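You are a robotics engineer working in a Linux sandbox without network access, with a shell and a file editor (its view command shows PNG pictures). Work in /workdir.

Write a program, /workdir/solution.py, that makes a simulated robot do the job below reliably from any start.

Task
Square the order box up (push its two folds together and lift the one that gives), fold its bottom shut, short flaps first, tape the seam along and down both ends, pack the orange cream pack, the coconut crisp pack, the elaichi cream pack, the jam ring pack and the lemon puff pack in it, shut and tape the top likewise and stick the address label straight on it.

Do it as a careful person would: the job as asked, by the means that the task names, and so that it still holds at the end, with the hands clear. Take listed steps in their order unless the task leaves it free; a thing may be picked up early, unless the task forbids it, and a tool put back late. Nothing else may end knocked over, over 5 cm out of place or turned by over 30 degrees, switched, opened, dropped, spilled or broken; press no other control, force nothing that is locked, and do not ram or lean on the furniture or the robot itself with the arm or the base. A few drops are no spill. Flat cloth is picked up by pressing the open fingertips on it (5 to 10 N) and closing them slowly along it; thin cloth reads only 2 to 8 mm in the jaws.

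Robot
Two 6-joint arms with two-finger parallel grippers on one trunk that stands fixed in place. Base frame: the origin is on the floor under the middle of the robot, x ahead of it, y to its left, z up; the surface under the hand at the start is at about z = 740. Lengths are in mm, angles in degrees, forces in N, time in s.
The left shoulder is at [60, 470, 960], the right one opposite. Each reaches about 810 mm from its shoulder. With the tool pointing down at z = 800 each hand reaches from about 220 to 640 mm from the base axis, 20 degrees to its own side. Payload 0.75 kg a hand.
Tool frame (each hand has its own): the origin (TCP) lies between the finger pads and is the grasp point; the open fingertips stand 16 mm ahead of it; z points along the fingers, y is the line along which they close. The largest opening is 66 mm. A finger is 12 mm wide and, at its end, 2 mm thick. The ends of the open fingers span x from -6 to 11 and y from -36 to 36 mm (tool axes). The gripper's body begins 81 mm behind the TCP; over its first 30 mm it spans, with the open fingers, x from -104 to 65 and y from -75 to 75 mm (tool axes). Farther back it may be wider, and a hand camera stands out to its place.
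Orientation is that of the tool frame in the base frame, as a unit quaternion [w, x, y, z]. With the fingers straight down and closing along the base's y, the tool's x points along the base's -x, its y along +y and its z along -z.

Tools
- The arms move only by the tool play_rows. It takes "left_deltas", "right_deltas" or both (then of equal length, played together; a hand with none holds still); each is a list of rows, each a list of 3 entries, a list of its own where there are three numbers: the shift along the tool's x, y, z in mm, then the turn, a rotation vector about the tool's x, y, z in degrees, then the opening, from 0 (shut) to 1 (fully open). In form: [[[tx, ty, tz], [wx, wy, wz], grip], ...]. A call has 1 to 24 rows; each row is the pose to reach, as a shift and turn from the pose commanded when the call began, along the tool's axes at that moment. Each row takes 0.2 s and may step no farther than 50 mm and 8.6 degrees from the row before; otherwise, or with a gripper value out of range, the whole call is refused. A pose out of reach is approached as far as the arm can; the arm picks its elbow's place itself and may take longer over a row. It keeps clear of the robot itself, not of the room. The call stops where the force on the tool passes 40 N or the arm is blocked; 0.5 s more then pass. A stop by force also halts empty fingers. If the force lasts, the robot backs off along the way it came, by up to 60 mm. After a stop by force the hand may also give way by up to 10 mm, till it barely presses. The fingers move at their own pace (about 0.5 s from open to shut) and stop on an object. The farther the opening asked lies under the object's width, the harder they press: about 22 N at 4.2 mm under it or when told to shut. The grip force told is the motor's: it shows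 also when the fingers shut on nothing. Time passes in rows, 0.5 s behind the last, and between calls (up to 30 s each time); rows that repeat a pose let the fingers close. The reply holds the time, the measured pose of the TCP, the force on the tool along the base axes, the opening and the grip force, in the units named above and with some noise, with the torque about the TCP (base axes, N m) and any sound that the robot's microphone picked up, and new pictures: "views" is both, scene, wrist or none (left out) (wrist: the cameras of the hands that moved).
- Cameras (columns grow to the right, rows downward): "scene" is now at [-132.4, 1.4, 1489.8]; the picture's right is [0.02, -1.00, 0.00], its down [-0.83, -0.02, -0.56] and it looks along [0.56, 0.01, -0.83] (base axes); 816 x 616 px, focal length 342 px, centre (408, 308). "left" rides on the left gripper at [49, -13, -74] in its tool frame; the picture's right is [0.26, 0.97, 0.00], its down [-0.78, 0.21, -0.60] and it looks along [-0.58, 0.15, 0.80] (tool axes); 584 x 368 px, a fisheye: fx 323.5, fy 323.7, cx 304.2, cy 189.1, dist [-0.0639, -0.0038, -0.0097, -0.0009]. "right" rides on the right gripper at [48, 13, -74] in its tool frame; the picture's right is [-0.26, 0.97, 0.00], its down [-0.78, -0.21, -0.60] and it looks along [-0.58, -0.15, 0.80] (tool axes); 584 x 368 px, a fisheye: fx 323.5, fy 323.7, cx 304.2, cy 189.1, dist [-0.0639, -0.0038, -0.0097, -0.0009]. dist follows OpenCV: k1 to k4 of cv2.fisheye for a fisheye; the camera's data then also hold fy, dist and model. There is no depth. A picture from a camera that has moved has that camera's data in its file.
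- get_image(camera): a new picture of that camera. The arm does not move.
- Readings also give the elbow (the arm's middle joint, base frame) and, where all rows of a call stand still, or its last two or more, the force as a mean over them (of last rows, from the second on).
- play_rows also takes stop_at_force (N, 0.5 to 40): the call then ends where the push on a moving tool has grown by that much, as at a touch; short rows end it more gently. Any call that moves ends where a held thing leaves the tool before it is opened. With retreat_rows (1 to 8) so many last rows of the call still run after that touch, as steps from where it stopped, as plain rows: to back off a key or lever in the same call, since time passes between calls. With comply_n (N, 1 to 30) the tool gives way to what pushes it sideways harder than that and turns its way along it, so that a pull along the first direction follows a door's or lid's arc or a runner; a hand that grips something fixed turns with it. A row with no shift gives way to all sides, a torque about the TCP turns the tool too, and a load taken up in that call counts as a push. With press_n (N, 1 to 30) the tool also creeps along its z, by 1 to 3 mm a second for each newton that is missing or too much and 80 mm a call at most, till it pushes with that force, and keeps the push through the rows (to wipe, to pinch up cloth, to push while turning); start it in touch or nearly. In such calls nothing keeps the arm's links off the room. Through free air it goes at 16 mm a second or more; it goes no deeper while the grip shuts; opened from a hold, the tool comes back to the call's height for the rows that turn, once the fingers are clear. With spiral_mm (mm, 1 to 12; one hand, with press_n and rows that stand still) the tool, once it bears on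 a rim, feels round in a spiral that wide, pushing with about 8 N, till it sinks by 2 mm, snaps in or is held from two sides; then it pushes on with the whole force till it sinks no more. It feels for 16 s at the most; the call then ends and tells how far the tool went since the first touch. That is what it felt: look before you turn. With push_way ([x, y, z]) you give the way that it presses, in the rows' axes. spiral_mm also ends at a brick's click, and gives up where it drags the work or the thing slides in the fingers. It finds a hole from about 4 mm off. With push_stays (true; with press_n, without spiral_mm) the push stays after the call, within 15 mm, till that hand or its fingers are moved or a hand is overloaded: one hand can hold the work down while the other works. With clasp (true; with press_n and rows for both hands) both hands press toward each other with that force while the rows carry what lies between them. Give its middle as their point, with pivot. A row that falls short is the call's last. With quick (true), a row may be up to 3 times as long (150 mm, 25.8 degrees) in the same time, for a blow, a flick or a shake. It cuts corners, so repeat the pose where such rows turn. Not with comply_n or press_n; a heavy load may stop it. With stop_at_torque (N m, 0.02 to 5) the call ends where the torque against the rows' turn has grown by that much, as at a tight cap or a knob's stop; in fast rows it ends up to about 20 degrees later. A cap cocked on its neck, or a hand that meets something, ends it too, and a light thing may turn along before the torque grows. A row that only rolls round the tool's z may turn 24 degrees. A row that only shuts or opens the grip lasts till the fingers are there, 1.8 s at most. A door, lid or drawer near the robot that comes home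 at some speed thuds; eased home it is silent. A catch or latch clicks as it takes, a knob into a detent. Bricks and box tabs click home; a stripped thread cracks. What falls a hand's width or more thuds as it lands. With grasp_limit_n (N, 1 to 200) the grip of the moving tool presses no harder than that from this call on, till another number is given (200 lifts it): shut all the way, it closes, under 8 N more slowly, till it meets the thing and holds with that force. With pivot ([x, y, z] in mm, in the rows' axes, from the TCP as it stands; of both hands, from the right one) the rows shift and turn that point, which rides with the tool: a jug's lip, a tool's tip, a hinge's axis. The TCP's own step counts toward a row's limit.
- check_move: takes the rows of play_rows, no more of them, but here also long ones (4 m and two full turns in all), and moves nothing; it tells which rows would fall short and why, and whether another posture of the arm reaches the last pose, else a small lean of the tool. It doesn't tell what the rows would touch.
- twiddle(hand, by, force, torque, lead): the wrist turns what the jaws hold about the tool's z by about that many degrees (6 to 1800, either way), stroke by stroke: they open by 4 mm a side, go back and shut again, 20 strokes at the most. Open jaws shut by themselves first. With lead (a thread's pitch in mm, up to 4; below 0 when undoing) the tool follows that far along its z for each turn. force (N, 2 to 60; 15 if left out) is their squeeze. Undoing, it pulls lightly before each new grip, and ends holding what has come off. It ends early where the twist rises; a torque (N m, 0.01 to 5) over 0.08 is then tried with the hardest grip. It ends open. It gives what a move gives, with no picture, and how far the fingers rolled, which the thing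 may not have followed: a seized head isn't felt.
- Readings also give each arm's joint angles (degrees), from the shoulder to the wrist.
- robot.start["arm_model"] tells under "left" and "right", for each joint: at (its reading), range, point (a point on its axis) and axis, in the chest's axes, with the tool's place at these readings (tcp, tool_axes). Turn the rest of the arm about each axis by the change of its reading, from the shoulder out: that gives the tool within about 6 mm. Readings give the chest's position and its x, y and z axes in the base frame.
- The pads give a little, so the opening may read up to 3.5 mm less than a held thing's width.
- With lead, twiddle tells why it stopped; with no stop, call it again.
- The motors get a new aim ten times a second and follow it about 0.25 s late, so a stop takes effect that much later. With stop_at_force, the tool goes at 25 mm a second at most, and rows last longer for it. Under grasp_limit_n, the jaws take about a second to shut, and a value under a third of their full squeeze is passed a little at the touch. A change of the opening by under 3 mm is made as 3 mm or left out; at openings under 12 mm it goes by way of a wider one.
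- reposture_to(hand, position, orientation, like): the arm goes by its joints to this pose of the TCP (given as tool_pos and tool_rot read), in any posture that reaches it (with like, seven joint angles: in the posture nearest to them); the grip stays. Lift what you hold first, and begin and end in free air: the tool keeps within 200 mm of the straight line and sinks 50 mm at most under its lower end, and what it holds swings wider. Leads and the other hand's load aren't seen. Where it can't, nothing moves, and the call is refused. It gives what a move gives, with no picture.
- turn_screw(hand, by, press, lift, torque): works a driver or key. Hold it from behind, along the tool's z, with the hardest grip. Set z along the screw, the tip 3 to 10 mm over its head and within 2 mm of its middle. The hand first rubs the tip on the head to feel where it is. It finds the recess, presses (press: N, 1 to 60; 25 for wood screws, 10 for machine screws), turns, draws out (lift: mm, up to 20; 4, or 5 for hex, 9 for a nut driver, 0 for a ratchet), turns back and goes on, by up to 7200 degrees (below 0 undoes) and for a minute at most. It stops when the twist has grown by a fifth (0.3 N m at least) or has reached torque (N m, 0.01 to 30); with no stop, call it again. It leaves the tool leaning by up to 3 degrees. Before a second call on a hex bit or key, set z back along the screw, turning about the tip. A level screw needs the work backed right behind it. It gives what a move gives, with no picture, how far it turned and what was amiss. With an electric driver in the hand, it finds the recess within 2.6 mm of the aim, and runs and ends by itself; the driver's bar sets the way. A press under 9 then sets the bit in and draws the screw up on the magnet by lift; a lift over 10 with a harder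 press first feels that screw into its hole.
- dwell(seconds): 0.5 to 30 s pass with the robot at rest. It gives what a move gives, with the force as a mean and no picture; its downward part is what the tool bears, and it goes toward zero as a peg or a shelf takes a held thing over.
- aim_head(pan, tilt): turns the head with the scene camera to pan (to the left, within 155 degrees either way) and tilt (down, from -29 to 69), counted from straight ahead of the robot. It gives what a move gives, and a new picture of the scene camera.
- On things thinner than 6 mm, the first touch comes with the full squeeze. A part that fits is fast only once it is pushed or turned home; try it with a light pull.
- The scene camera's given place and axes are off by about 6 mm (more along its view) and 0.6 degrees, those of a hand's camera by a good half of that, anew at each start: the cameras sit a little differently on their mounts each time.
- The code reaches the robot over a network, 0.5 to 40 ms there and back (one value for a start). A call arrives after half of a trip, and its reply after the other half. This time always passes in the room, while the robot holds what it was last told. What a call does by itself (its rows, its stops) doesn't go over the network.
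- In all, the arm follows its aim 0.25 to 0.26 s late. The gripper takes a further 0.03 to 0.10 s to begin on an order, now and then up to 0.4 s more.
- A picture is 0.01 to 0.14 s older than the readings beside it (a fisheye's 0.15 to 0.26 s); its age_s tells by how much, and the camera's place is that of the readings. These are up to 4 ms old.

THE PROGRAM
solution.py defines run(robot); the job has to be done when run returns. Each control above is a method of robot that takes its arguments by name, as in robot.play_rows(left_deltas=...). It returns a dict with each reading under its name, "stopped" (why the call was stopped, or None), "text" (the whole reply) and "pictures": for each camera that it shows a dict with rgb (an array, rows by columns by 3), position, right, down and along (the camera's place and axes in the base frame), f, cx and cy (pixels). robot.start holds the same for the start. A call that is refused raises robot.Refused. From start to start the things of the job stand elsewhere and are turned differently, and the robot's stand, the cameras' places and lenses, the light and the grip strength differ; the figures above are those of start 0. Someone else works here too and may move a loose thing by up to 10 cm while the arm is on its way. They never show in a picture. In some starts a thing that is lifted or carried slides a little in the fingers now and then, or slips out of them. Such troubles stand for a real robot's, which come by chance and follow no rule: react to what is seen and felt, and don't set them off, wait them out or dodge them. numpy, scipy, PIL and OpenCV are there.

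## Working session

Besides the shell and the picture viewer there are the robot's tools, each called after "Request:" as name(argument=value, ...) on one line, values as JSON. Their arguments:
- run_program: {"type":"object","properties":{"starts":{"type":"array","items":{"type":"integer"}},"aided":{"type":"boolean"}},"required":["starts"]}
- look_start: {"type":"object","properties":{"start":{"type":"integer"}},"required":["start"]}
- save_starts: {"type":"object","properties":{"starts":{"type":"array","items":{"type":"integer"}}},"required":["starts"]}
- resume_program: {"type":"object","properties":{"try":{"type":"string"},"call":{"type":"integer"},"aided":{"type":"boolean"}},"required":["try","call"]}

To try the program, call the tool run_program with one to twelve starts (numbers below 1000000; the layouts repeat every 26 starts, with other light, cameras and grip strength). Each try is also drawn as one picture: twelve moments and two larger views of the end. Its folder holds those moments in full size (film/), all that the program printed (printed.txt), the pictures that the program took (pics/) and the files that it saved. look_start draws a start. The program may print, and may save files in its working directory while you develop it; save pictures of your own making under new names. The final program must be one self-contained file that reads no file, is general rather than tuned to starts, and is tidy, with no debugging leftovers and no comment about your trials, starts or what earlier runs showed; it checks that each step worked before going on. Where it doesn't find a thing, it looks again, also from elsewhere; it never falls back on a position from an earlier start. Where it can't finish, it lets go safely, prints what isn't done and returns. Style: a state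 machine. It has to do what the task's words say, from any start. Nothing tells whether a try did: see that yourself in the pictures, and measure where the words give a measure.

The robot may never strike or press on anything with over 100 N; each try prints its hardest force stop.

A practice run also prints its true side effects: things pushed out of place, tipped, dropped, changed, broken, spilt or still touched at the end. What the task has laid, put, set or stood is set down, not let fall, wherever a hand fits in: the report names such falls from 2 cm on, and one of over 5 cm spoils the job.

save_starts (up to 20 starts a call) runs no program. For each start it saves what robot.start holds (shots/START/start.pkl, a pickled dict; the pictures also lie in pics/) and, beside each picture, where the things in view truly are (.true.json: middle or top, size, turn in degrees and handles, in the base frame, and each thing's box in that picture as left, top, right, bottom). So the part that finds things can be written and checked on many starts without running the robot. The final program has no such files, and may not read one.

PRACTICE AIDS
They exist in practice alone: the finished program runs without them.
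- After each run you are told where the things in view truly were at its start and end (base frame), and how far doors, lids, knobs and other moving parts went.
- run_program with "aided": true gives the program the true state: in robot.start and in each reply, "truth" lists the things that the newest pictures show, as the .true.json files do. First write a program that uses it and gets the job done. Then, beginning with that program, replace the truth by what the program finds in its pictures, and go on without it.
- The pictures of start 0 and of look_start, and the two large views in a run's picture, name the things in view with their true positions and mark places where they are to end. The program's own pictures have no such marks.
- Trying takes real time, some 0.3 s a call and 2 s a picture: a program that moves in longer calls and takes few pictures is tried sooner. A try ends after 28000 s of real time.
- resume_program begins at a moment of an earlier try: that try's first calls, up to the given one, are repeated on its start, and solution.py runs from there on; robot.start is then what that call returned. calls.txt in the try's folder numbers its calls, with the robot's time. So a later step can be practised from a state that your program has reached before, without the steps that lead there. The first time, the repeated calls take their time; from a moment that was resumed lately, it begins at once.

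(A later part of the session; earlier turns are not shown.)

```bash
cd /workdir && cat src/h_job.py
```

```text
# ------------------------------------------------------------------ the job

# Where the box is worked on (x, y, yaw), and where the gun waits meanwhile.
FLAT_SITE, ROLL_SITE, FOLD_SITE, TAPE_SITE = (405, -45, 90), (388, -30, 90), (376, -111, 136), (382, -113, 143)
PACK_SITE, LABEL_SITE = (383, 40, 90), (400, 60, 90)
GUN_PARK = Place(vec(585, -470, GUN_LEVEL), 25.0)
# For each pack: where along the box it goes down, where it is laid, and the level that it lies on.
PACK_SLOTS = ((-50, -50, 8), (12, -48, 8), (14, 14, 4), (-49, -49, 52), (12, 12, 48))
LABEL_OFF_SEAM = -46.0
TRIES = 6


class Job:
    """The state machine. Each state looks at how things are, does its step, checks it and names the next state."""

    def __init__(self, robot):
        self.body = Body(robot)
        self.left, self.right = self.body.arms
        self.box = Box(440, 130, 90, LYING, shear=2)
        self.edges = self.label = self.gun = self.gun_home = self.gun_seat = None
        self.packs, self.bare, self.gun_hangs = {}, [], False
        self.tries, self.attempt = Counter(), 0
        self.to_do = ['square the box up', 'shut its bottom', 'tape its bottom', *(f'pack the {name}' for name in PACKS),
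                      'shut its top', 'tape its top', 'stick the label on', 'put the tape gun back']

    def run(self, state=None):
        state = state or self.survey
        while state:
            self.attempt = self.tries[state.__name__, len(self.to_do)]
            self.tries[state.__name__, len(self.to_do)] += 1
            if self.attempt >= TRIES:
                return self.give_up()
            try:
                state = state()
            except Trouble as trouble:
                print(f'{state.__name__}: {trouble}')
                self.withdraw()
        print('The box is packed, taped and labelled.')

    def done(self, step):
        if step in self.to_do:
            self.to_do.remove(step)

    def withdraw(self):
        """Takes the hands up and away; one that holds the flaps down stays."""
        for arm in self.body.arms:
            if arm.holds != 'flaps':
                with suppress(Trouble):
                    if arm.holds is None:
                        self.body.grip(arm, min(1, max(arm.grip, (arm.opening + 14) / 66)))
                    p, R = arm.goal
                    if clearance(self.body, arm, arm.goal_q) < 30:
                        self.body.lift_off(arm, Z * 10 - R[:, 2] * 15, Z * max(40, 990 - p[2]) - R[:, 2] * 25)
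                if arm.holds != 'gun':
                    with suppress(Trouble):
                        self.rest(arm)

    def rest(self, *arms):
        for arm in arms or self.body.arms:
            travel(self.body, arm, REST[arm.name])

    def give_up(self):
        with suppress(Trouble):
            if self.left.holds == 'flaps':
                self.left.hold(None)
            self.withdraw()
            self.put_gun_aside()
            self.rest()
        print('Not done:', ', '.join(self.to_do))

    # ---- looking

    def seek(self, what, finder):
        """Finds a thing with the head's camera or, failing that, with the cameras of free hands."""
        found = finder(self.body.look())
        free = [arm for arm in self.body.arms if arm.holds is None and not arm.push.any()]
        if found is None and free:
            self.rest(*free)
            found = finder(self.body.look())
        for arm in free:
            for q in SURVEY[arm.name][:4]:
                if found is not None:
                    break
                if clearance(self.body, arm, vec(*q)) > 30:
                    travel(self.body, arm, vec(*q))
                    found = finder(self.body.look(arm))
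                    self.rest(arm)
        if found is None:
            raise Trouble(f'{what} is not to be seen')
        return found

    def expect(self, box):
        self.box, self.body.blocks['box'] = box, box.block

    def see_box(self, *others):
        """Finds the box, in the shape that it should have or in one of these others."""
        def finder(view):
            self.edges = EdgeMap(view)
            box = max((self.edges.search(box, 136, 33) for box in (self.box, *others)), key=self.edges.rate)
            return box if self.edges.clarity(box) > 0.115 else None

        self.expect(self.seek('the box', finder))
        return self.box

    def see_flaps(self, *which):
        self.expect(self.edges.settle(self.edges.fit_flaps(self.box, self.box.end, which)))
        return [getattr(self.box, self.box.end)[i] for i in which]

    def see_gun(self):
        self.gun = self.seek('the tape gun', find_gun)
        self.body.blocks['gun'] = Block(self.gun.p, (310, 125, 60), self.gun.axes)

    def see_pack(self, name):
        keep_off = [block for key, block in self.body.blocks.items() if key not in PACKS]
        self.packs[name] = pack = self.seek(f'the {name}', lambda view: find_pack(view, name, (210, -300), (800, 620), keep_off))
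        self.body.blocks[name] = Block(pack.p, (140, 50, 50), pack.axes)
        return pack

    def confirm(self, what, arm, shape, place, mm):
        """Makes sure that a thing still lies under the hand that is about to take it."""
        seen, share = fit_place(self.body.look(arm), shape, place, 0.2)
        if share < 0.15 or np.any(np.abs((seen.p - place.p) @ place.axes) > (20, mm, 1)):
            raise Trouble(f'{what} has been moved')
        return seen

    def approach(self, routes):
        """Brings hands to the starts of their routes and makes sure that the box is still where it was."""
        for arm, route in routes.items():
            if route[0][2] is not None and abs(route[0][2] - arm.grip) > 0.01:
                self.body.grip(arm, route[0][2], wait=1)
            reach(self.body, arm, route)
        edges = EdgeMap(self.body.look())
        found = edges.search(self.box, 112, 18)
        if not found.is_at((self.box.x, self.box.y, self.box.yaw), 7, 3) and edges.rate(found) > edges.rate(self.box) + 25:
            self.expect(found)
            raise Trouble('the box has been moved')

    def approach_both(self, *pairs):
        self.approach(dict(zip(self.body.arms, zip(*pairs))))

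    # ---- moving the box

    def place_box(self, site, mm, degrees):
        """Brings the box to a site in the way that suits its shape."""
        for _ in range(4):
            box = self.box
            if box.is_at(site, mm, degrees):
                return
            move = self.drag_box if box.roll == LYING else self.carry_box if max(getattr(box, box.end)) < 45 else self.slide_box
            move(box, site)
            self.expect(box.at(site))
            self.see_box()
        if not self.box.is_at(site, 2 * mm, 2 * degrees):
            raise Trouble('the box does not go to its site')

    def carry_box(self, box, site):
        body, there = self.body, box.at(site)
        way = [on_flap_tops(box.at(site, part), 0, 12) for part in np.linspace(0, 1, 8)]
        self.approach_both(on_flap_tops(box, 0.6, 50), on_flap_tops(box, 0.6), *way)
        body.both(on_flap_tops(box, 0.6, 15), on_flap_tops(box, 0.6), step=15)
        body.both(on_flap_tops(box, 0), wait=4)
        if min(arm.opening for arm in body.arms) < 0.5:
            raise Trouble('a hand has missed its flap')
        packed = len(PACKS) - len(self.packs)
        self.left.hold(None, 1 + 0.5 * packed)
        self.right.hold(None, 1 + 0.7 * packed)
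        try:
            body.both(*way, step=15, spin=4)
            body.both(on_flap_tops(there, 0), step=6)
        finally:
            for arm in body.arms:
                arm.hold(None)
        body.both(on_flap_tops(there, 0), wait=1)
        body.both(on_flap_tops(there, 0.6), wait=3)
        body.both(on_flap_tops(there, 0.6, 15), on_flap_tops(there, 0.6, 55))

    def drag_box(self, box, site):
        there, shears = box.at(site), np.linspace(box.shear, 2, int(box.shear / 10) + 1)
        way = [on_flat(box.at(site, part), 2, 8) for part in np.linspace(0, 1, 8)]
        down, up = [on_flat(box, shear) for shear in shears], [on_flat(there, shear) for shear in shears[::-1]]
        self.approach_both(on_flat(box, box.shear, 0, 40), *down, *way, *up)
        self.body.both(*down, way[0], step=10, wait=1)
        drags = [3 * unit(end[0] - start[0] + 1e-3) for start, end in zip(way[0], way[-1])]
        self.body.both(*[[(p, R, grip, push + drag) for (p, R, grip, push), drag in zip(pair, drags)] for pair in way],
                       way[-1], *up, on_flat(there, box.shear, 0, 60), step=12, spin=3)

    def slide_box(self, box, site):
        there = box.at(site)
        way = [on_corners(box.at(site, part), 6) for part in np.linspace(0, 1, 8)]
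        self.approach_both(on_corners(box, 0, 16, 55), on_corners(box, 0, 16), *way)
        self.body.both(on_corners(box, 0, 16), on_corners(box), way[0], step=10, wait=1)
        self.body.both(*way, step=12, spin=3)
        self.body.both(on_corners(there), on_corners(there, 0, 12), on_corners(there, 0, 12, 55), step=12)

    def roll_box(self, roll, site):
        """Clasps the box by its ends, turns it about its length and sets it down at a site."""
        body, box = self.body, self.box
        there = replace(box.at(site), roll=roll)
        start, end = (each.centre + each.axes[:, 2] * 14 * (box.bottom == SHUT) for each in (box, there))
        first = 180 if box.roll == LYING else 0
        last, over = first + roll - box.roll, np.append((start + end)[:2] / 2, 930)
        dips = [15 * cosd(angle) ** 2 for angle in (first, last)]

        def hands(x, y, z, *more):
            return on_ends(vec(x, y, z), *more)

        keys = [(*start, box.yaw, first, dips[0], 10), (*start[:2], 925, box.yaw, first, 3, 10),
                (*over, (box.yaw + there.yaw) / 2, (first + last) / 2, 0, 10), (*end[:2], 920, there.yaw, last, 0, 10),
                (*(end + Z * 30), there.yaw, last, dips[1] * 0.7, 10), (*(end - Z * 3), there.yaw, last, dips[1] * 0.8, 10)]
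        beside, after = hands(*keys[0][:6], 0, 30), hands(*keys[-1][:6], 0, 25)
        way = sweep(hands, keys, 8)
        self.approach_both([raised(pose, Z * 60) for pose in beside], beside, *way)
        body.both(beside)
        body.both(hands(*keys[0][:6], 0, 3), hands(*keys[0]), step=10, wait=2)
        body.both(*way, step=15)
        self.expect(there)
        body.both(hands(*keys[-1][:6]), after, step=10)
        body.both([raised(pose, Z * 100 - pose[1][:, 2] * 15) for pose in after])

    # ---- the gun

    def take_gun(self):
        body, arm = self.body, self.right
        self.put_gun_aside()
        self.see_gun()
        body.grip(arm, 0.75, wait=1)
        p, R = on_handle(self.gun)
        q = max(postures(arm.shoulder, p, R), key=joint_room, default=None)
        travel(body, arm, arm.solve(p + Z * 90, R, q))
        body.glide(arm, arm.solve(p + Z * 48, R), 1)
        seen = self.confirm('the tape gun', arm, GUN_SHAPE, self.gun, 12)
        p = p + R[:, 1] * ((seen.p - self.gun.p) @ R[:, 1])
        for height in (24, 6, 3, 0.5, -2):              # as deep as the table and the gun's base plate allow
            body.glide(arm, arm.solve(p + Z * height, R), 1)
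            if arm.force[2] > 7:
                for back in (10, 4):
                    body.glide(arm, arm.solve(p + Z * (height + back), R), 1)
                break
        body.grip(arm, 0, wait=4)
        if not 15 < arm.opening < 28:
            body.grip(arm, 0.75)
            raise Trouble('the handle of the tape gun is not in the jaws')
        del body.blocks['gun']
        self.gun_home = self.gun_home or self.gun
        self.hold_gun(GUN_SEAT)
        body.glide(arm, arm.solve(p + Z * 60, R), 2)
        if arm.opening < 12:
            raise Trouble('the tape gun has slipped out')

    def hold_gun(self, seat):
        self.gun_seat, (middle, axes) = seat, gun_in_hand(*seat)
        corners = np.vstack([lattice((-153, -100, -40), (-30, -5), (-20, 20)), lattice((-20, 34, 90), (-48, 8, 62), (-29, 29)),
                             lattice((125, 153), (-62, -22), (-29, 29))])
        self.right.hold('gun', 4.5, middle + axes @ (25 * X), middle + axes @ ROLLER, middle + corners @ axes.T, -axes[:, 2])

    def gun_pose(self, seat):
        (p, R), (middle, axes) = self.right.pose, gun_in_hand(*seat)
        return p + R @ middle, R @ axes

    def gun_sag(self, view):
        """How far the roll of the gun, just lifted, has stayed behind the hand."""
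        def pose(values):
            return self.gun.p + Z * (56 - values[0]), self.gun.axes

        return Silhouette(view, GUN_SHAPE, *pose([10]), 0.5).fit(pose, vec(12))[0][0]

    def see_gun_in_hand(self):
        """Measures how the gun sits in the jaws."""
        def pose(values):
            return self.gun_pose(GUN_SEAT + (values[0], values[1], 0, values[2]))

        (slant, ahead, up), share = Silhouette(self.body.look(), HELD_GUN_SHAPE, *pose(FREE), 0.5).fit(pose, vec(4, 4, 2))
        if share < 0.1 or self.right.opening < 12 or slant > 12 or abs(up) > 16:
            raise Trouble('the tape gun has slipped')
        self.hold_gun(GUN_SEAT + (slant, ahead - np.clip(ahead, -5, 13), 0, up))

    def see_roller(self):
        """Measures box and gun anew after a push; gives how far the roller has been twisted back."""
        view = self.body.look()
        self.expect(EdgeMap(view).settle(self.box))
        slant, aside = find_roller(view, lambda slant, aside: self.gun_pose(self.gun_seat + (slant, aside / 6, aside, 0)))
        self.hold_gun(self.gun_seat + (slant, 0, 0, 0))
        return aside

    def put_gun(self, place):
        body, arm = self.body, self.right
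        if self.gun_hangs:
            self.turn_gun(hanging=False)
        p, R = on_handle(place)
        q = max(postures(arm.shoulder, p + Z * 25, R), key=joint_room, default=None)
        travel(body, arm, arm.solve(p + Z * 85, R, q))
        body.glide(arm, q, 2)
        for height in (14, 8, 5, 3):
            body.glide(arm, arm.solve(p + Z * height, R), 1)
            if arm.force[2] > 5:
                break
        arm.hold(None)
        self.gun, body.blocks['gun'] = place, Block(place.p, (310, 125, 60), place.axes)
        body.grip(arm, 0.75)
        body.glide(arm, arm.solve(p + Z * 90, R), 3)

    def put_gun_aside(self):
        if self.right.holds == 'gun':
            if self.right.opening > 12:
                self.put_gun(GUN_PARK if self.gun_hangs else self.gun)
            self.right.hold(None)
            self.gun_hangs = False
            self.rest(self.right)

    def turn_gun(self, hanging):
        """Turns the gun roller down, or back level, without its weight twisting it sideways in the jaws."""
        arm, self.gun_hangs = self.right, True
        stations = [(vec(530, -450, 925), turn(Z * yaw) @ frame(-Z, Y)) for yaw in (GUN_PARK.yaw, self.box.yaw - 270)]
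        for p, R in (stations + [self.roller(-165, 50, -15)[:2]])[::1 if hanging else -1]:
            travel(self.body, arm, arm.solve(p, R, vec(0, 0, 90, 0, 90, 0)))
< truncated lines 318-450 >
...       self.expect(replace(self.box, shear=90))
        return self.present_box

    def present_box(self):
        self.see_box()
        self.place_box(FOLD_SITE, 10, 3)
        return self.shut_flaps

    def shut_flaps(self):
        body = self.body
        self.see_box(self.box.ajar)
        front, back, *short = self.see_flaps(0, 2, 1, 3)
        if max(front, back) < 35 and self.box.end == 'top':
            self.pin_short_flaps(self.box)
        else:
            if max(front, back) < 35 and min(short) < 80:
                self.bend_short_flaps(self.box)
            self.start_long_flaps(self.box)
        box = self.box
        body.both(*sweep(partial(on_long_flaps, box), LONG_FOLD[1:]), step=10)
        body.call('dwell', seconds=10)
        body.go(self.left, on_long_flap(box, -1, 90, 15))
        self.left.hold('flaps')
        along, across = box.level_axes
        body.lift_off(self.right, Z * 30 + (across - along) * 10, Z * 70 + (across - along) * 40)
        self.expect(replace(box, **{box.end: SHUT}))
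        self.rest(self.right)
        box = self.see_box()
        ajar = self.edges.fit_flaps(box, box.end, (0, 2), range(30, 96, 3))
        if self.edges.rate(ajar) > self.edges.rate(box) + 8 and min(getattr(ajar, box.end)) < 82:
            self.left.hold(None)
            self.expect(box.ajar)
            raise Trouble('the long flaps have not gone down')
        self.done(f'shut its {box.end}')
        self.bare = [up_first_end, onto_seam, along_seam, down_last_end]
        return self.tape_seam

    def bend_short_flaps(self, box):
        """Bends both short flaps of the empty box well past shut, so that they stay."""
        def short(*values):
            return [on_short_flap(box, side, *values) for side in (1, -1)]

        way = sweep(short, [(0, 0, 90, 25), *SHORT_FOLD, *OVERBEND])
        self.approach_both(short(0, 0, 90, 25), *way)
        self.body.both(*way, step=10)
        self.body.call('dwell', seconds=20)
        self.body.both(*[short(*key) for key in SHORT_RETURN], step=15)
        self.expect(replace(box, bottom=(0, 88, 0, 88)))
        self.rest()
        self.see_box()
        if min(self.see_flaps(1, 3)) < 78:
            raise Trouble('a short flap has sprung back')

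    def start_long_flaps(self, box):
        beside, way = on_long_flaps(box, 0, 0, 17), sweep(partial(on_long_flaps, box), LONG_FOLD)
        self.approach_both([raised(pose, Z * 40) for pose in beside], beside, *way)
        self.body.both(beside)
        self.body.both(on_long_flaps(box, 0), *way[:5], step=10)

    def pin_short_flaps(self, box):
        """The packs are under the right short flap, so the right hand keeps it down till a long flap is over it."""
        body, left, right = self.body, self.left, self.right
        along = box.level_axes[0]
        folding = [(0, 0, 90, 25), *SHORT_FOLD]
        way = sweep(lambda *values: (on_short_flap(box, 1, *values), pinning_short_flap(box, *values)), folding)
        bend = sweep(partial(on_short_flap, box, 1), [SHORT_FOLD[-1], *OVERBEND])
        self.approach({left: [on_short_flap(box, 1, *folding[0]), *(pair[0] for pair in way), *bend],
                       right: [pinning_short_flap(box, *folding[0]), *(pair[1] for pair in way)]})
        body.both(*way, step=10)
        body.go(left, *bend, step=10)
        body.go(right, pinning_short_flap(box, 90, 6, 25), pinning_short_flap(box, 94, 16, 25), step=7)
        body.call('dwell', seconds=12)
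        body.go(left, *[on_short_flap(box, 1, *key) for key in SHORT_RETURN], step=15)
        self.expect(replace(box, top=(0, 88, 0, 90)))
        for arm, side in ((left, -1), (right, 1)):
            if arm is right:
                body.lift_off(right, Z * 25, Z * 110 - along * 50)
            long = partial(on_long_flap, box, side)
            way = sweep(long, LONG_FOLD)
            body.grip(arm, way[0][2], wait=1)
            reach(body, arm, [raised(long(0, 0, 17), Z * 40), long(0, 0, 17), *way])
            body.go(arm, long(0, 0, 17))
            body.go(arm, long(0, 0), *way[:5], step=10)

    def hold_seam(self):
        """Puts the left hand astride the seam, unless it is there."""
        pose = on_long_flap(self.box, -1, 90, 15)
        if self.left.holds == 'flaps' and self.left.grip > 0.5:
            return
        if self.left.holds == 'flaps':
            self.body.lift_off(self.left, Z * 25)
            self.body.go(self.left, raised(pose, Z * 25))
        else:
            self.approach({self.left: [raised(pose, Z * 60), pose]})
        self.body.go(self.left, raised(pose, FREE), pose, step=10)
        self.left.hold('flaps')

    def release_flaps(self):
        if self.left.holds == 'flaps':
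            self.left.hold(None)
            self.body.lift_off(self.left, Z * 50)
        self.rest(self.left)

    def lay_tape(self, stretch, rips):
        """Lays a stretch if it is still bare, a second time if too little tape is heard to come off; tells if it caught."""
        for force in (8, 10):
            hover, *keys = stretch(force)
            self.roll_tape(hover)
            if stretch is up_first_end:
                self.see_gun_in_hand()
            elif stretch is onto_seam:
                twisted = self.see_roller()
                keys = [(spot + twisted, *more) for spot, *more in keys]
            elif stretch is along_seam:
                self.see_roller()
            if stretch not in self.bare or self.roll_tape(*keys) >= rips:
                return True
        return False

    def tape_seam(self):
        body, right = self.body, self.right
        self.put_gun_aside()
        if not self.see_box().is_at(TAPE_SITE, 50, 6):
            self.release_flaps()
            if getattr(self.see_box(self.box.ajar), self.box.end) != SHUT:
                return self.present_box
            self.place_box(TAPE_SITE, 15, 3)
        self.hold_seam()
        self.take_gun()
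        box = self.see_box()
        if self.gun_sag(self.edges.view) > 16:
            raise Trouble('the tape gun has slid down in the jaws')
        self.turn_gun(hanging=True)
        self.lay_tape(up_first_end, 1)
        if not self.lay_tape(onto_seam, 2):
            raise Trouble('the tape has not caught on the flaps')
        self.roll_tape((-50, 36, -10))
        body.lift_off(self.left, Z * 20)
        body.go(self.left, beside_seam(box, gap=25))
        body.go(self.left, beside_seam(box), beside_seam(box, 18), step=10)
        body.glide(right, postures(right.shoulder, *self.roller(-50, 40, 24)[:2])[1], 5)
        self.lay_tape(along_seam, 3)
        self.roll_tape((124, 36, 50))
        self.lay_tape(down_last_end, 1)
        self.roll_tape((208, 30, 48), (208, 70, 45))
        return self.check_tape

    def check_tape(self):
        self.release_flaps()
        self.put_gun_aside()
        self.rest()
        box, top = self.see_box(self.box.ajar), self.edges.view
        along, across = box.level_axes
        seam = np.outer(range(-118, 120, 4), along)
        if getattr(box, box.end) != SHUT:
            print('The flaps have sprung open.')
            self.to_do.insert(0, f'shut its {box.end}')
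            return self.shut_flaps
        end = peek(self.body, self.right, box.lid - 134 * along - 20 * Z, along - Z * 0.9, 220)
        self.rest()
        down = np.outer(range(12, 42, 3), -Z)
        spots = {up_first_end: (end, down - 134 * along), onto_seam: (top, seam[:18]), along_seam: (top, seam[18:]),
                 down_last_end: (top, down + 134 * along)}
        self.bare = [stretch for stretch, (view, points) in spots.items()
                     if np.count_nonzero(~taped(view, box.lid + points, across)) > 1]
        if self.bare:
            print('Tape is missing:', ', '.join(stretch.__name__.replace('_', ' ') for stretch in self.bare))
            return self.tape_seam
        self.done(f'tape its {box.end}')
        return self.stand_upright if box.end == 'bottom' else self.take_label

    def stand_upright(self):
        if self.see_box(replace(self.box, roll=UPRIGHT)).roll != UPRIGHT:
            self.place_box(ROLL_SITE, 25, 6)
            self.roll_box(UPRIGHT, PACK_SITE)
            self.rest()
            if self.see_box(replace(self.box, roll=BOTTOM_UP)).roll != UPRIGHT:
                raise Trouble('the box has not turned')
        return self.pack

    def pack(self):
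        body, arm = self.body, self.left
        name = next(iter(self.packs))
        down, spot, level = PACK_SLOTS[list(PACKS).index(name)]
        if arm.holds != 'pack' or arm.opening < 42:
            arm.hold(None)
            self.see_box()
            self.place_box(PACK_SITE, 25, 6)
            self.rest(self.right)
            self.take_pack(name)
        box = self.see_box()
        along, across = box.level_axes

        def inside(where, height, grip=None):
            return on_pack(vec(box.x, box.y, TABLE + height) + along * where - across * 10, across, grip)

        height = level + 33
        way = [inside(down, 255), inside(down, height + 50), inside(down, height + 4), inside(spot, height + 4), inside(spot, height)]
        self.approach({arm: way})
        body.go(arm, way[1])
        body.go(arm, *way[2:], step=10)
        if arm.opening < 42:
            raise Trouble(f'the {name} has slipped out')
        arm.hold(None)
        body.grip(arm, 0.8)
        body.go(arm, inside(spot, height + 50), step=15)
        body.go(arm, inside(spot / 2, 255))
        del self.packs[name]
        self.done(f'pack the {name}')
        return self.pack if self.packs else self.present_box

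    def take_pack(self, name):
        body, arm = self.body, self.left
        pack = self.see_pack(name)
        way = pack.axes[:, 0] * np.sign(pack.axes[:, 0] @ vec(-0.5, 1, 0))
        body.grip(arm, 0.87, wait=1)
        high = vec(min(pack.p[0], 520), pack.p[1], PACK_LEVEL + 228)
        reach(body, arm, [on_pack(pack.p + Z * 120 + way * 60, way), on_pack(pack.p, way), on_pack(high, way)])
        seen = find_pack(body.look(arm), name, pack.p - 100, pack.p + 100)
        if seen is None or np.linalg.norm(seen.p - pack.p) > 25:
            raise Trouble(f'the {name} has been moved')
        way = seen.axes[:, 0] * np.sign(seen.axes[:, 0] @ way)
        grasp = seen.p + Z * 13 + way * ((pack.p - seen.p) @ way)
        body.go(arm, on_pack(grasp + Z * 42, way))
        self.confirm(f'the {name}', arm, [(PACKS[name], PACK_SHAPE)], seen, 7)
        body.go(arm, on_pack(grasp, way), step=12)
        body.grip(arm, 0.6)
        if not 42 < arm.opening < 52:
            body.grip(arm, 0.87)
            raise Trouble(f'the {name} is not in the jaws')
        del body.blocks[name]
        p, R = arm.goal
        arm.hold('pack', 1.2, PACK_GRASP, PACK_GRASP, (seen.p - p + PACK_SHAPE @ seen.axes.T) @ R, -R[2])
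        body.go(arm, on_pack(grasp + Z * 30, way), step=10)
        body.go(arm, on_pack(grasp + Z * 70, way), on_pack(high, way))

    def take_label(self):
        body, arm = self.body, self.right
        self.see_box()
        self.place_box(LABEL_SITE, 25, 8)
        self.rest()
        label = self.seek('the label', find_label)
        way = label.axes[:, 0]
        edge = label.p - way * 44
        route = [on_label(edge + Z * up - way * back, way, 22, 0.35) for back, up in ((40, 25), (25, 0), (0, 0), (50, 56), (70, 160))]
        body.grip(arm, 0.35, wait=1)
        reach(body, arm, route)
        body.go(arm, route[1], step=10)
        body.go(arm, route[2], step=6)
        body.grip(arm, 0, wait=4)
        arm.hold('label', corners=lattice((-38, 38), (0, -35), (20, 115)))
        body.go(arm, route[3][:2], step=5)
        body.go(arm, route[4][:2])
        return self.stick_label

    def stick_label(self):
        body, left, right = self.body, self.left, self.right
        box = self.see_box()
        along, across = box.level_axes
        middle = box.lid + across * LABEL_OFF_SEAM

        def edge(spot, height, grip=None):
            return on_label(middle + along * spot + Z * height, along, 30, grip)

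        def finger(spot, aside, force=0.0, gap=0.0):
            return touch(middle + along * spot + across * aside + Z * gap, frame(lean(along, 28), across), HEEL, 0.3, -Z * force)

        arc = [edge(57 - np.sqrt(102 ** 2 - height ** 2), height) for height in (65, 55, 45, 30, 15, 6)]
        self.approach({right: [edge(-28, 110), *arc, edge(-85, 60)], left: [finger(60, 0, gap=110), finger(35, 0), finger(-52, 0)]})
        body.go(right, edge(-28, 80), step=10)
        body.go(right, *arc, step=5, wait=1)
        body.go(left, finger(45, 0, gap=20))
        body.go(left, finger(45, 0), finger(45, 0, 6), finger(0, 0, 6), step=8)
        body.go(right, edge(-45, 8, 0.2), wait=3)
        right.hold(None)
        body.go(right, edge(-75, 8), step=4)
        body.go(right, edge(-100, 60))
        self.rest(right)
        for aside in (0, 22, -22):
            body.go(left, finger(0, aside, gap=8), finger(0, aside), *[finger(spot, aside, 6) for spot in (0, -52, 52)],
                    finger(52, aside), finger(52, aside, gap=8), step=10)
        body.lift_off(left, Z * 60)
        self.rest()
        self.done('stick the label on')
        return self.return_gun

    def return_gun(self):
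        self.take_gun()
        self.put_gun(self.gun_home)
        self.rest()
        self.see_gun()
        if np.linalg.norm(self.gun.p - self.gun_home.p) > 25 or abs(wrap(self.gun.yaw - self.gun_home.yaw)) > 12:
            raise Trouble('the tape gun is not back in its place')
        self.done('put the tape gun back')
        return None


# Angle, force, and distance from the crease and from the flap, along the way of a folding hand.
SHORT_FOLD = [(0, 0, 66, 15), (0, 0, 66, 0), (45, 3.5, 62, 0), (90, 4, 58, 0)]
OVERBEND = [(115, 4.5, 58, 0), (145, 5, 58, 0)]
SHORT_RETURN = [(115, 2), (90, 0), (70, 0), (45, 0, 80), (15, 0, 115)]
LONG_FOLD = [(0, 0), (20, 4.5), (48, 5.5), (70, 6), (85, 7), (90, 7)]


# The stretches of the tape. A key is where the roller is along and over the lid, the gun's slope, and its pushes.
def up_first_end(force):
    return [(-172, 34, -15), (-172, 30, -15), (-172, -42, -15), (-146, -42, -15, 3), *[(-124, height, -15, force) for height in (-42, -22, 8)],
            (-152, 8, -15), (-152, 34, -10)]


def onto_seam(force):
    pressing = [(spot, 12, -10, 0, force) for spot in (-116, -88, -60)]
    return [(-116, 34, -10), (-116, 30, -10), (-116, 16, -10), *pressing, (-60, 12, -10), (-60, 36, -10)]


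def along_seam(force):
    pressing = [(spot, 12, slope, 0, force) for spot, slope in ((-62, 24), (-10, 25), (35, 27), (90, 38), (128, 48))]
    return [(-55, 34, 24), (-62, 30, 24), (-62, 16, 24), *pressing, (124, 14, 50), (124, 34, 50)]


def down_last_end(force):
    return [(172, 24, 60), (166, -14, 66), *[(148, height, 68, -force) for height in (-14, -40, -2)], (176, -2, 60), (180, 10, 58)]


def run(robot):
    Job(robot).run()
```

```bash
cd /workdir && sed -n 312,455p src/h_job.py
```

```text
    def turn_gun(self, hanging):
        """Turns the gun roller down, or back level, without its weight twisting it sideways in the jaws."""
        arm, self.gun_hangs = self.right, True
        stations = [(vec(530, -450, 925), turn(Z * yaw) @ frame(-Z, Y)) for yaw in (GUN_PARK.yaw, self.box.yaw - 270)]
        for p, R in (stations + [self.roller(-165, 50, -15)[:2]])[::1 if hanging else -1]:
            travel(self.body, arm, arm.solve(p, R, vec(0, 0, 90, 0, 90, 0)))
        self.gun_hangs = hanging

    def roller(self, spot, height, slope, wall=0.0, down=0.0):
        """The pose that puts the gun's roller over the seam, pushing on an end wall or downwards."""
        (along, across), arm = self.box.level_axes, self.right
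        point = self.box.lid + along * spot + across * 0.6 * wall + Z * (height + 2)
        for angle in slope + np.sign(20 - slope) * np.arange(0, 20, 2):
            ahead, aside = lean(along, angle), -along * cosd(angle) + Z * sind(angle)
            R = np.column_stack([ahead, aside, np.cross(ahead, aside)]) @ gun_in_hand(*self.gun_seat)[1].T
            pose = touch(point, R, arm.contact, 0, along * wall - Z * down)
            if np.linalg.norm(pose[0] - HAND * R[:, 2] - arm.shoulder) < 590:
                break
        return pose

    def roll_tape(self, *keys):
        """Rolls the gun through these roller poses, keeping up a downward push; returns how often the tape was heard to rip."""
        arm, self.body.heard, sink = self.right, '', 0.0
        for key in keys:
            p, R, grip, push = self.roller(*key)
            for _ in range(4):
                self.body.go(arm, (p - Z * sink * (push[2] < 0), R, grip, push), step=8, wait=1)
                if push[2] == 0:
                    break
                before, sink = sink, np.clip(sink - np.clip(arm.lag[2], -5, 5), -12, 15)
                if sink < before + 2:
                    break
        return self.body.heard.count('rip')

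    # ---- states

    def survey(self):
        body = self.body
        body.call('aim_head', pan=0, tilt=52)
        for arm in body.arms:
            body.swing(arm, REST[arm.name])
        views = [body.look()]
        for arm in body.arms:
            for q in SURVEY[arm.name]:
                body.swing(arm, vec(*q))
                views.append(body.look(arm))
            body.swing(arm, REST[arm.name])
        for name, arm in (('scene', None), ('left', self.left), ('right', self.right)):
            body.gains[name] = white_balance([view for view in views if view.arm is arm])
        calibrate(body, views, self.seek('the label', find_label).p)
        self.label = self.seek('the label', find_label)
        body.blocks['feeder'] = Block(self.label.p + vec(14, 0, -37), (145, 110, 76))
        body.blocks['leaflet'] = Block(self.label.p + vec(160, 330, 45), (180, 480, 240))
        self.see_box()
        self.see_gun()
        for name in PACKS:
            self.see_pack(name)
        return self.park_gun

    def park_gun(self):
        self.take_gun()
        self.put_gun(GUN_PARK)
        self.rest(self.right)
        self.see_gun()
        if np.linalg.norm(self.gun.p - GUN_PARK.p) > 60:
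            raise Trouble('the tape gun is still in the way')
        return self.square_up

    def see_shear(self):
        box = self.see_box(*(replace(self.box, shear=shear) for shear in (2, 15, 27, 39, 51, 63, 76, 90)))
        for reach_degrees in (12, 4):
            box = self.edges.settle(self.edges.fit_shear(box, np.clip(box.shear + np.linspace(-1, 1, 9) * reach_degrees, 2, 135)))
        self.expect(box)
        return box

    def open_box(self, box):
        """Pushes the folds together, lifts the right one till the walls stand upright, and lets the box sink half way back."""
        body, along = self.body, box.level_axes[0]
        force = 21 + min(2 * self.attempt, 6)
        keys = [(2, force), (5, force), (10, force), (20, 15), (30, 10), (40, 6), (55, 4), (70, 4), (85, 4), (100, 3)]
        keys = [key for key in keys if key[0] > box.shear - 12]
        beside, touching = (on_folds(box, keys[0][0], 0, gap) for gap in (14, 0))
        self.approach_both([raised(pose, Z * 60) for pose in beside], beside, *sweep(partial(on_folds, box), keys))
        body.both([raised(pose, Z * 10) for pose in beside], step=15)
        body.both(*[(left[:3] + (-2 * Z,), right) for left, right in (beside, touching)], step=5)
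        for before, (shear, force) in zip(keys[:1] + keys, keys):
            body.both(*sweep(partial(on_folds, box), [before, (shear, force)]), step=12, wait=2 * (shear < 15))
            if (self.left.lag - self.right.lag) @ along > 20 or self.right.felt @ along < force - 10:
                break
        body.call('dwell', seconds=8)
        back = sweep(partial(on_folds, box), [(shear, 0, 0), (min(shear, 35), 0, 10)], 12)
        body.both(*back, [raised(pose, Z * 90 + side * along * 20) for pose, side in zip(back[-1], (1, -1))], step=12)
        self.expect(replace(box, shear=45))
        self.rest()
        if self.see_shear().shear < 22:
            raise Trouble('the fold does not give')

    def set_creases(self, box):
        """Bends the half open box well past square, so that it springs back to square."""
        body, along = self.body, box.level_axes[0]

        def hands(shear, force, gap=0.0):
            return on_folds(box, shear, min(force, 3), gap / 2)[0], on_ridge(box, shear, force, gap)

        start, beside = box.shear, hands(box.shear, 0, 28)
        raising = sweep(hands, [(start, 2), ((start + 95) / 2, 3), (95, 6)], 6)
        bending = sweep(partial(on_ridge, box), [(95, 10), (105, 7), (115, 5), (135, 4)])
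        self.approach({self.left: [raised(beside[0], Z * 60), beside[0], *(pair[0] for pair in raising)],
                       self.right: [raised(beside[1], Z * 30), *(pair[1] for pair in raising), *bending]})
        body.both(beside, step=15)
        body.both(hands(start, 0), *raising, hands(95, 10), step=10)
        body.lift_off(self.left, along * 20 + Z * 20, along * 170 + Z * 150)
        body.go(self.right, *bending, step=10)
        body.call('dwell', seconds=min(15 + 5 * self.attempt, 30))
        body.go(self.right, *sweep(partial(on_ridge, box), [(135, 4), (105, 5), (90, 5)], 8), step=10)
        body.go(self.right, on_ridge(box, 90), on_ridge(box, 90, gap=20), step=5)
        body.go(self.right, on_ridge(box, 90, gap=80))
        self.expect(replace(box, shear=90))
        self.rest()

    def square_up(self):
        if self.see_shear().shear < 60:
            self.place_box(FLAT_SITE, 20, 4)
        if self.box.shear < 22:
            self.open_box(self.box)
        if self.box.shear < 82:
            self.set_creases(self.box)
        if self.see_shear().shear < 82:
            raise Trouble(f'the box has sprung back to {self.box.shear:.0f} degrees')
        self.done('square the box up')
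        return self.stand_bottom_up

    def stand_bottom_up(self):
        if self.see_box(replace(self.box, roll=BOTTOM_UP)).roll == LYING:
            self.roll_box(BOTTOM_UP, ROLL_SITE)
            self.rest()
            if self.see_box(replace(self.box, roll=LYING)).roll == LYING:
                raise Trouble('the box has not turned')
        self.expect(replace(self.box, shear=90))
        return self.present_box

    def present_box(self):
        self.see_box()
        self.place_box(FOLD_SITE, 10, 3)
```

```bash
cd /workdir && cat src/g_poses.py src/d_paths.py
```

```text
# ------------------------------------------------------------- hand poses
# A pose is (position, axes, grip, push). "Along" is the box's length, towards its left end.

FREE = np.zeros(3)
HEEL, TOE = vec(-4, 0, 17), vec(8, 0, 17)               # the two corners of the fingertips
PAD = vec(2, 0, 17)


def lean(side, angle):
    """The way of fingers that point down from a hand leaning over to one side."""
    return -Z * cosd(angle) - unit(side) * sind(angle)


def touch(point, R, contact, grip=None, push=FREE):
    """The pose that puts a point of the tool at a place."""
    return point - R @ contact, R, grip, push


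def raised(pose, shift):
    return pose[0] + shift, pose[1], pose[2], FREE


def sweep(pose, keys, count=5):
    """Poses along straight stretches between lists of a pose function's arguments."""
    return [pose(*values) for one, other in zip(keys, keys[1:]) for values in np.linspace(one, other, count + 1)[1:]]


def on_folds(box, shear, force=0.0, gap=0.0):
    """The left fingertips standing on the table at one fold of the flat box, the right pushing and lifting the other."""
    along, across = box.level_axes
    fold, tilt = vec(box.x, box.y, TABLE) + 130 * along, np.interp(shear, (50, 90), (12, 46))
    chord = -along * (260 + 180 * cosd(shear)) + Z * 176 * (sind(shear) - sind(2))
    out, rise = along * (4 * sind(shear) + gap), Z * np.interp(shear, (20, 70), (4, -5))
    return (touch(fold + out + along * 12 * cosd(tilt), frame(lean(along, tilt), across), HEEL, 0.8,
                  along * (unit(chord) @ along) * force - Z * min(force, 3)),
            touch(fold + chord - out - 8 * along + rise, frame(-Z, -across), TIP * Z, 0.8, -unit(chord) * force))


def on_ridge(box, shear, force=0.0, gap=0.0):
    """The right hand astride the upper right edge of the lying box: one fingertip on top, the other against the wall."""
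    along = box.level_axes[0]
    ridge = vec(box.x, box.y, TABLE + 8) - along * (134 + 180 * cosd(shear)) + Z * 180 * sind(shear)
    inset = 48 - 22 * np.tan(np.radians(max(shear, 58) - 90))
    return touch(ridge + along * (inset - gap / 2) + Z * gap, frame(lean(-along, 25), along), PAD + 26.5 * Y, 0.8,
                 along * min(force, 2.5) * (shear < 105) - Z * force)


def on_flat(box, shear, force=0.0, lift=0.0):
    """Both hands pressing the lying box flat, to slide it."""
    along, top = box.level_axes[0], vec(box.x, box.y, TABLE + 7 + 180 * sind(shear) + lift)
    return [touch(top + along * spot, turn(Z * (box.yaw + twist)) @ frame(lean(X, 10), Y), HEEL, 0.8, -Z * force)
            for twist, spot in ((-45, 70), (180, -50 - 180 * cosd(shear)))]


def on_corners(box, force=0.0, gap=0.0, lift=0.0):
    """Both hands astride opposite upright edges of the shut box, to slide it."""
    along, across = box.level_axes
    corner, out = along * 134 - across * 94, unit(along - across)
    return [touch(box.lid + side * (corner + out * gap) + Z * lift, frame(lean(side * Y - X / 2, 8), np.cross(side * out, Z)),
                  vec(13, 0, -8), 0.8, -side * out * force) for side in (1, -1)]


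def on_flap_tops(box, grip, lift=0.0):
    """Both hands pinching the upright short flaps from above."""
    along, angles = box.level_axes[0], getattr(box, box.end)[1::2]
    return [(box.centre + side * along * (132 - 76 * sind(angle)) + Z * (49 + 76 * cosd(angle) + lift),
             frame(lean(side * Y - X, max(6, lift / 3)), along), grip, FREE) for side, angle in zip((1, -1), angles)]


def on_ends(middle, yaw, roll, dip, force=0.0, gap=0.0):
    """Both hands clasping the end walls: the left with shut fingers as a pivot, the right with open ones."""
    along, across, _ = turn(Z * yaw).T
    return [touch(middle + side * along * (133 + gap),
                  turn(across * -side * dip) @ turn(along * roll) @ frame(-side * along, side * across), PAD,
                  float(side < 0), -side * along * force) for side in (1, -1)]


def on_short_flap(box, side, angle, force=0.0, radius=58.0, gap=0.0):
    """A hand folding the short flap at one end; it can bend the flap on into the box."""
    along, across = box.level_axes
    end = side * along
    normal = end * cosd(angle) + Z * sind(angle)
    early = np.clip(1 - angle / 60, 0, 1)
    way = lean(end, 15 + 15 * early) if side > 0 else lean(end * (1 - 0.7 * early) + across * early, 15 + 10 * early)
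    point = box.centre + end * 130 + Z * 49 + radius * (Z * cosd(angle) - end * sind(angle)) + normal * (4 + gap)
    return touch(point, frame(way, side * across), TOE + (PAD - TOE) * np.clip((angle - 65) / 25, 0, 1), 0.5, -normal * force)


def pinning_short_flap(box, angle, force=0.0, radius=58.0, gap=0.0):
    """The right hand folding its short flap with shut fingers, which leave room for a long flap."""
    along, across = box.level_axes
    normal = -along * cosd(angle) + Z * sind(angle)
    point = (box.centre - along * 130 + Z * 49 + radius * (Z * cosd(angle) + along * sind(angle)) + normal * (4 + gap)
             + across * np.interp(radius, (25, 58), (12, 0)))
    return touch(point, frame(lean(-along, 30 * (1 - angle / 90)), along), vec(2, 2, 17), 0, -normal * force)


def on_long_flap(box, side, angle, force=0.0, gap=0.0):
    """The left (side -1) or right (side 1) hand folding a long flap; the left ends astride the seam."""
    along, across = box.level_axes
    normal = side * across * cosd(angle) + Z * sind(angle)
    spot = 45 - side * np.interp(angle, (20, 45, 70, 85), (12, 20, 28, 30))
    if side < 0:
        tilt = np.interp(angle, (0, 20, 45, 70, 85, 90), (0, 5, 20, 20, 12, 0))
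        R = turn(along * tilt) @ turn(Z * (min(box.yaw, 130) - 25)) @ frame(lean(X, 35 - angle / 4.5), Y)
        contact = TOE + (HEEL - TOE) * np.clip(angle / 60, 0, 1) - 24 * Y
    else:
        R = frame(lean(across - along * 0.6, 45), along)
        contact = min((HEEL, TOE), key=lambda corner: normal @ R @ corner)
    point = (box.centre + along * spot + side * across * 90 + Z * 53
             + 70 * (Z * cosd(angle) - side * across * sind(angle)) + normal * (4 + gap))
    return touch(point, R, contact, 0.72 * (side < 0), -normal * force)


def on_long_flaps(box, *values):
    return [on_long_flap(box, side, *values) for side in (-1, 1)]


def beside_seam(box, force=0.0, gap=0.0):
    """The left hand holding the box by the far edge of its upper face."""
    along, across = box.level_axes
    R = frame(lean(along / 2 - across, 18), along + across / 2)
    return touch(box.lid + along * 75 - across * 80 + Z * (2 + gap), R, HEEL, 0.1, -Z * force)


def on_handle(gun):
    """The grasp of the gun's handle, aslant so that its end comes to rest against the hand."""
    ahead, aside, _ = gun.axes.T
    return gun.p - gun.axes @ GUN_GRASP - 3 * ahead, frame(lean(-ahead, GUN_SLANT), aside)


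def gun_in_hand(slant, *shift):
    """The held gun's position and axes in the tool frame, from its seat: its slant and its shift along its own axes."""
    axes = turn(Y * (slant + 180))
    return axes @ (GUN_GRASP + shift), axes


def on_pack(point, way, grip=None):
    """The grasp of a pack whose length lies this way."""
    return touch(point, frame(lean(way, 20), np.cross(way, Z)), PACK_GRASP, grip)


def on_label(point, way, dip, grip=None):
    """The grasp of the label's edge, with one finger above it and one below."""
    return touch(point, frame(way * cosd(dip) - Z * sind(dip), Z), TIP * Z, grip)


GUN_GRASP, GUN_SLANT, GUN_SEAT = vec(54, 17.3, 10), 30.0, vec(33, 0, 0, 0)
PACK_GRASP = vec(2, 0, 13)


# ------------------------------------------------------- ways through free air

class Block:
    """A box-shaped piece of the room that the arms keep out of."""

    def __init__(self, centre, size, axes=np.eye(3)):
        self.centre, self.half, self.axes = np.asarray(centre, float), np.asarray(size, float) / 2, axes

    def distance(self, points):
        over = np.abs((points - self.centre) @ self.axes) - self.half
        return np.linalg.norm(np.maximum(over, 0), axis=-1) + np.minimum(over.max(-1), 0)


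FURNITURE = [Block((600, 0, TABLE - 200), (2000, 2000, 400)), Block((-330, 0, 433), (1000, 1400, 800)),
             Block((-170, 0, 1200), (200, 200, 800))]


def lattice(xs, ys, zs):
    return np.stack(np.meshgrid(xs, ys, zs), -1).reshape(-1, 3).astype(float)


PALM = np.vstack([lattice((-22, 22), np.linspace(-76, 76, 7), (-97, -71)), lattice((40, 62), (-24, 24), (-90, -70)),
                  lattice((-42, 20), (-35, 0, 35), (-120, -150, -175, -200)),
                  *(lattice([x], (-23, 23), [z]) for x, z in ((-100, -92), (-117, -117), (-80, -135), (-70, -100)))])
FINGER = vec((-4, 1, 17), (8, 1, 17), (-11, 10, 0), (11, 10, 0), (-19, 20, -25), (16, 20, -25), (-27, 25, -48),
             (27, 25, -48), (-19, 5, -25), (16, 5, -25))


def outline(arm, q):
    """Balls (centres and radii) that cover an arm and what it carries."""
    p, R, joints, _ = chain(arm.shoulder, q)
    finger = FINGER + Y * arm.grip * 33
    hand = p + np.vstack([PALM, finger, finger * (1, -1, 1), arm.carried]) @ R.T
    links = np.vstack([np.linspace(joints[1], joints[2], 7), np.linspace(joints[2], joints[3], 9)])
    return np.vstack([hand, links]), np.repeat((0.0, 40.0), (len(hand), len(links)))


def clearance(body, arm, q):
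    """How far an arm at these joint angles stays from the room and from the other arm."""
    points, radii = outline(arm, q)
    other = body.left if arm is body.right else body.right
    others, other_radii = outline(other, other.goal_q)
    room = min((block.distance(points) - radii).min() for block in FURNITURE + list(body.blocks.values()))
    return min(room, (cdist(points, others) - radii[:, None] - other_radii).min() - 10)


def joint_gap(one, other):
    return np.abs((other - one) * (3, 3, 2, 1, 1, 0.6)).sum(-1)


def leg_is_free(body, arm, one, other):
    """Whether the straight way between two nodes (joint angles, margin) keeps its distance and spares what is carried."""
    count = int(joint_gap(one[0], other[0]) / 7) + 2
    strain = max(MOST_TORQUE, *(arm.torque(q)[1] + 0.1 for q, _ in (one, other)))
    for i in sorted(range(count), key=lambda i: -(i & -i)):
        q = one[0] + (other[0] - one[0]) * i / count
        margin = min(30, one[1] + 3 * i, other[1] + 3 * (count - i))
        if (clearance(body, arm, q) < margin or (chain(arm.shoulder, q)[1] @ arm.underside)[2] > 0.55
                or arm.torque(q)[1] > strain):
            return False
    return True


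def find_way(body, arm, goal):
    """Joint angles to pass through on a free way to the goal: two trees of ways grow towards each other."""
    def node(q):
        return q, min(30, clearance(body, arm, q) - 3)

    def nearest(tree, q):
        return min(tree, key=lambda way: joint_gap(way[-1][0], q))

    def shortened(way):
        last = next(i for i in range(len(way) - 1, 0, -1) if i == 1 or leg_is_free(body, arm, way[0], way[i]))
        return [way[last][0]] + (shortened(way[last:]) if last < len(way) - 1 else [])

    random, ends = np.random.default_rng(0), [node(arm.goal_q), node(goal)]
    if leg_is_free(body, arm, *ends):
        return [goal]
    trees = [[[end]] for end in ends]
    for attempt in range(3000):
        own, other = trees[attempt % 2], trees[1 - attempt % 2]
        q = goal + (arm.goal_q - goal) * random.uniform(0, 1, 2).repeat(3)
        q[:3] += (REST[arm.name][:3] - q[:3]) * random.uniform(0, 1)
        q = q + random.normal(0, 1, 6) * (15, 12, 12, 25, 25, 25) * min(2, attempt / 30)
        way = nearest(own, q)
        new = node(way[-1][0] + (q - way[-1][0]) * min(1, random.uniform(30, 200) / joint_gap(way[-1][0], q)))
        if joint_room(new[0]) < 8 or abs(new[0][4]) < 10 or new[1] < min(30, way[-1][1] + 5) or arm.torque(new[0])[1] > MOST_TORQUE:
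            continue
        if leg_is_free(body, arm, way[-1], new):
            own.append(way + [new])
            rest = nearest(other, new[0])
            if leg_is_free(body, arm, new, rest[-1]):
                way = own[-1] + rest[::-1]
                return shortened(way[::-1] if attempt % 2 else way)
    raise Trouble(f'the {arm.name} arm finds no free way')


def travel(body, arm, goal):
    """Takes an arm to these joint angles without touching anything."""
    for end in find_way(body, arm, goal):
        start = arm.goal_q
        count = int(np.abs((end - start) / (40, 30, 30, 50, 40, 70)).max()) + 1
        for q in np.linspace(start, end, count + 1)[1:]:
            body.swing(arm, q)


def posture_for(arm, route, margin=4):
    """Joint angles for the first pose of a route from which the arm can follow all of it with most room."""
    rated = []
    for first in postures(arm.shoulder, *route[0][:2]):
        q, room = first, joint_room(first)
        for (p0, R0, *_), (p1, R1, *_) in zip(route, route[1:]):
            twist = turn_of(R0.T @ R1)
            count = int(max(np.linalg.norm(p1 - p0) / 30, np.linalg.norm(twist) / 6)) + 1
            for k in np.linspace(0, 1, count + 1)[1:]:
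                found = postures(arm.shoulder, p0 + (p1 - p0) * k, R0 @ turn(twist * k))
                new = min(found, key=lambda near: np.abs(near - q).sum(), default=q + 90)
                room = min(room, joint_room(new), abs(new[4]) - 4, 2 * (22 - np.abs(new - q).max()))
                q = new
        if room > margin:
            rated.append((min(room, 20) - np.abs(first - arm.goal_q).sum() / 100, first))
    if not rated:
        raise Trouble(f'the {arm.name} arm has no posture for {np.round(route[0][0])}')
    return max(rated, key=lambda item: item[0])[1]


def reach(body, arm, route):
    """Takes an arm to the first pose of a route, in a posture that can follow the rest of it."""
    travel(body, arm, posture_for(arm, route))


def peek(body, arm, target, way, distance):
    """A picture of a place from this distance, looking this way with a hand's camera."""
    along, down = unit(vec(-0.58, 0.15 * arm.side, 0.8)), unit(vec(-0.78, 0.21 * arm.side, -0.6))
    options = []
    for up in (Z, -Z, X, -X, Y, -Y):
        if abs(up @ unit(way)) < 0.9:
            R = frame(way, up) @ frame(along, down).T
            p = target - unit(way) * distance - R @ vec(48.5, -13 * arm.side, -74)
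            options += [q for q in postures(arm.shoulder, p, R) if joint_room(q) > 6 and clearance(body, arm, q) > 25]
    if not options:
        raise Trouble(f'the {arm.name} arm cannot look at {np.round(target)}')
    travel(body, arm, min(options, key=lambda q: np.abs(q - arm.q).sum()))
    return body.look(arm)
```

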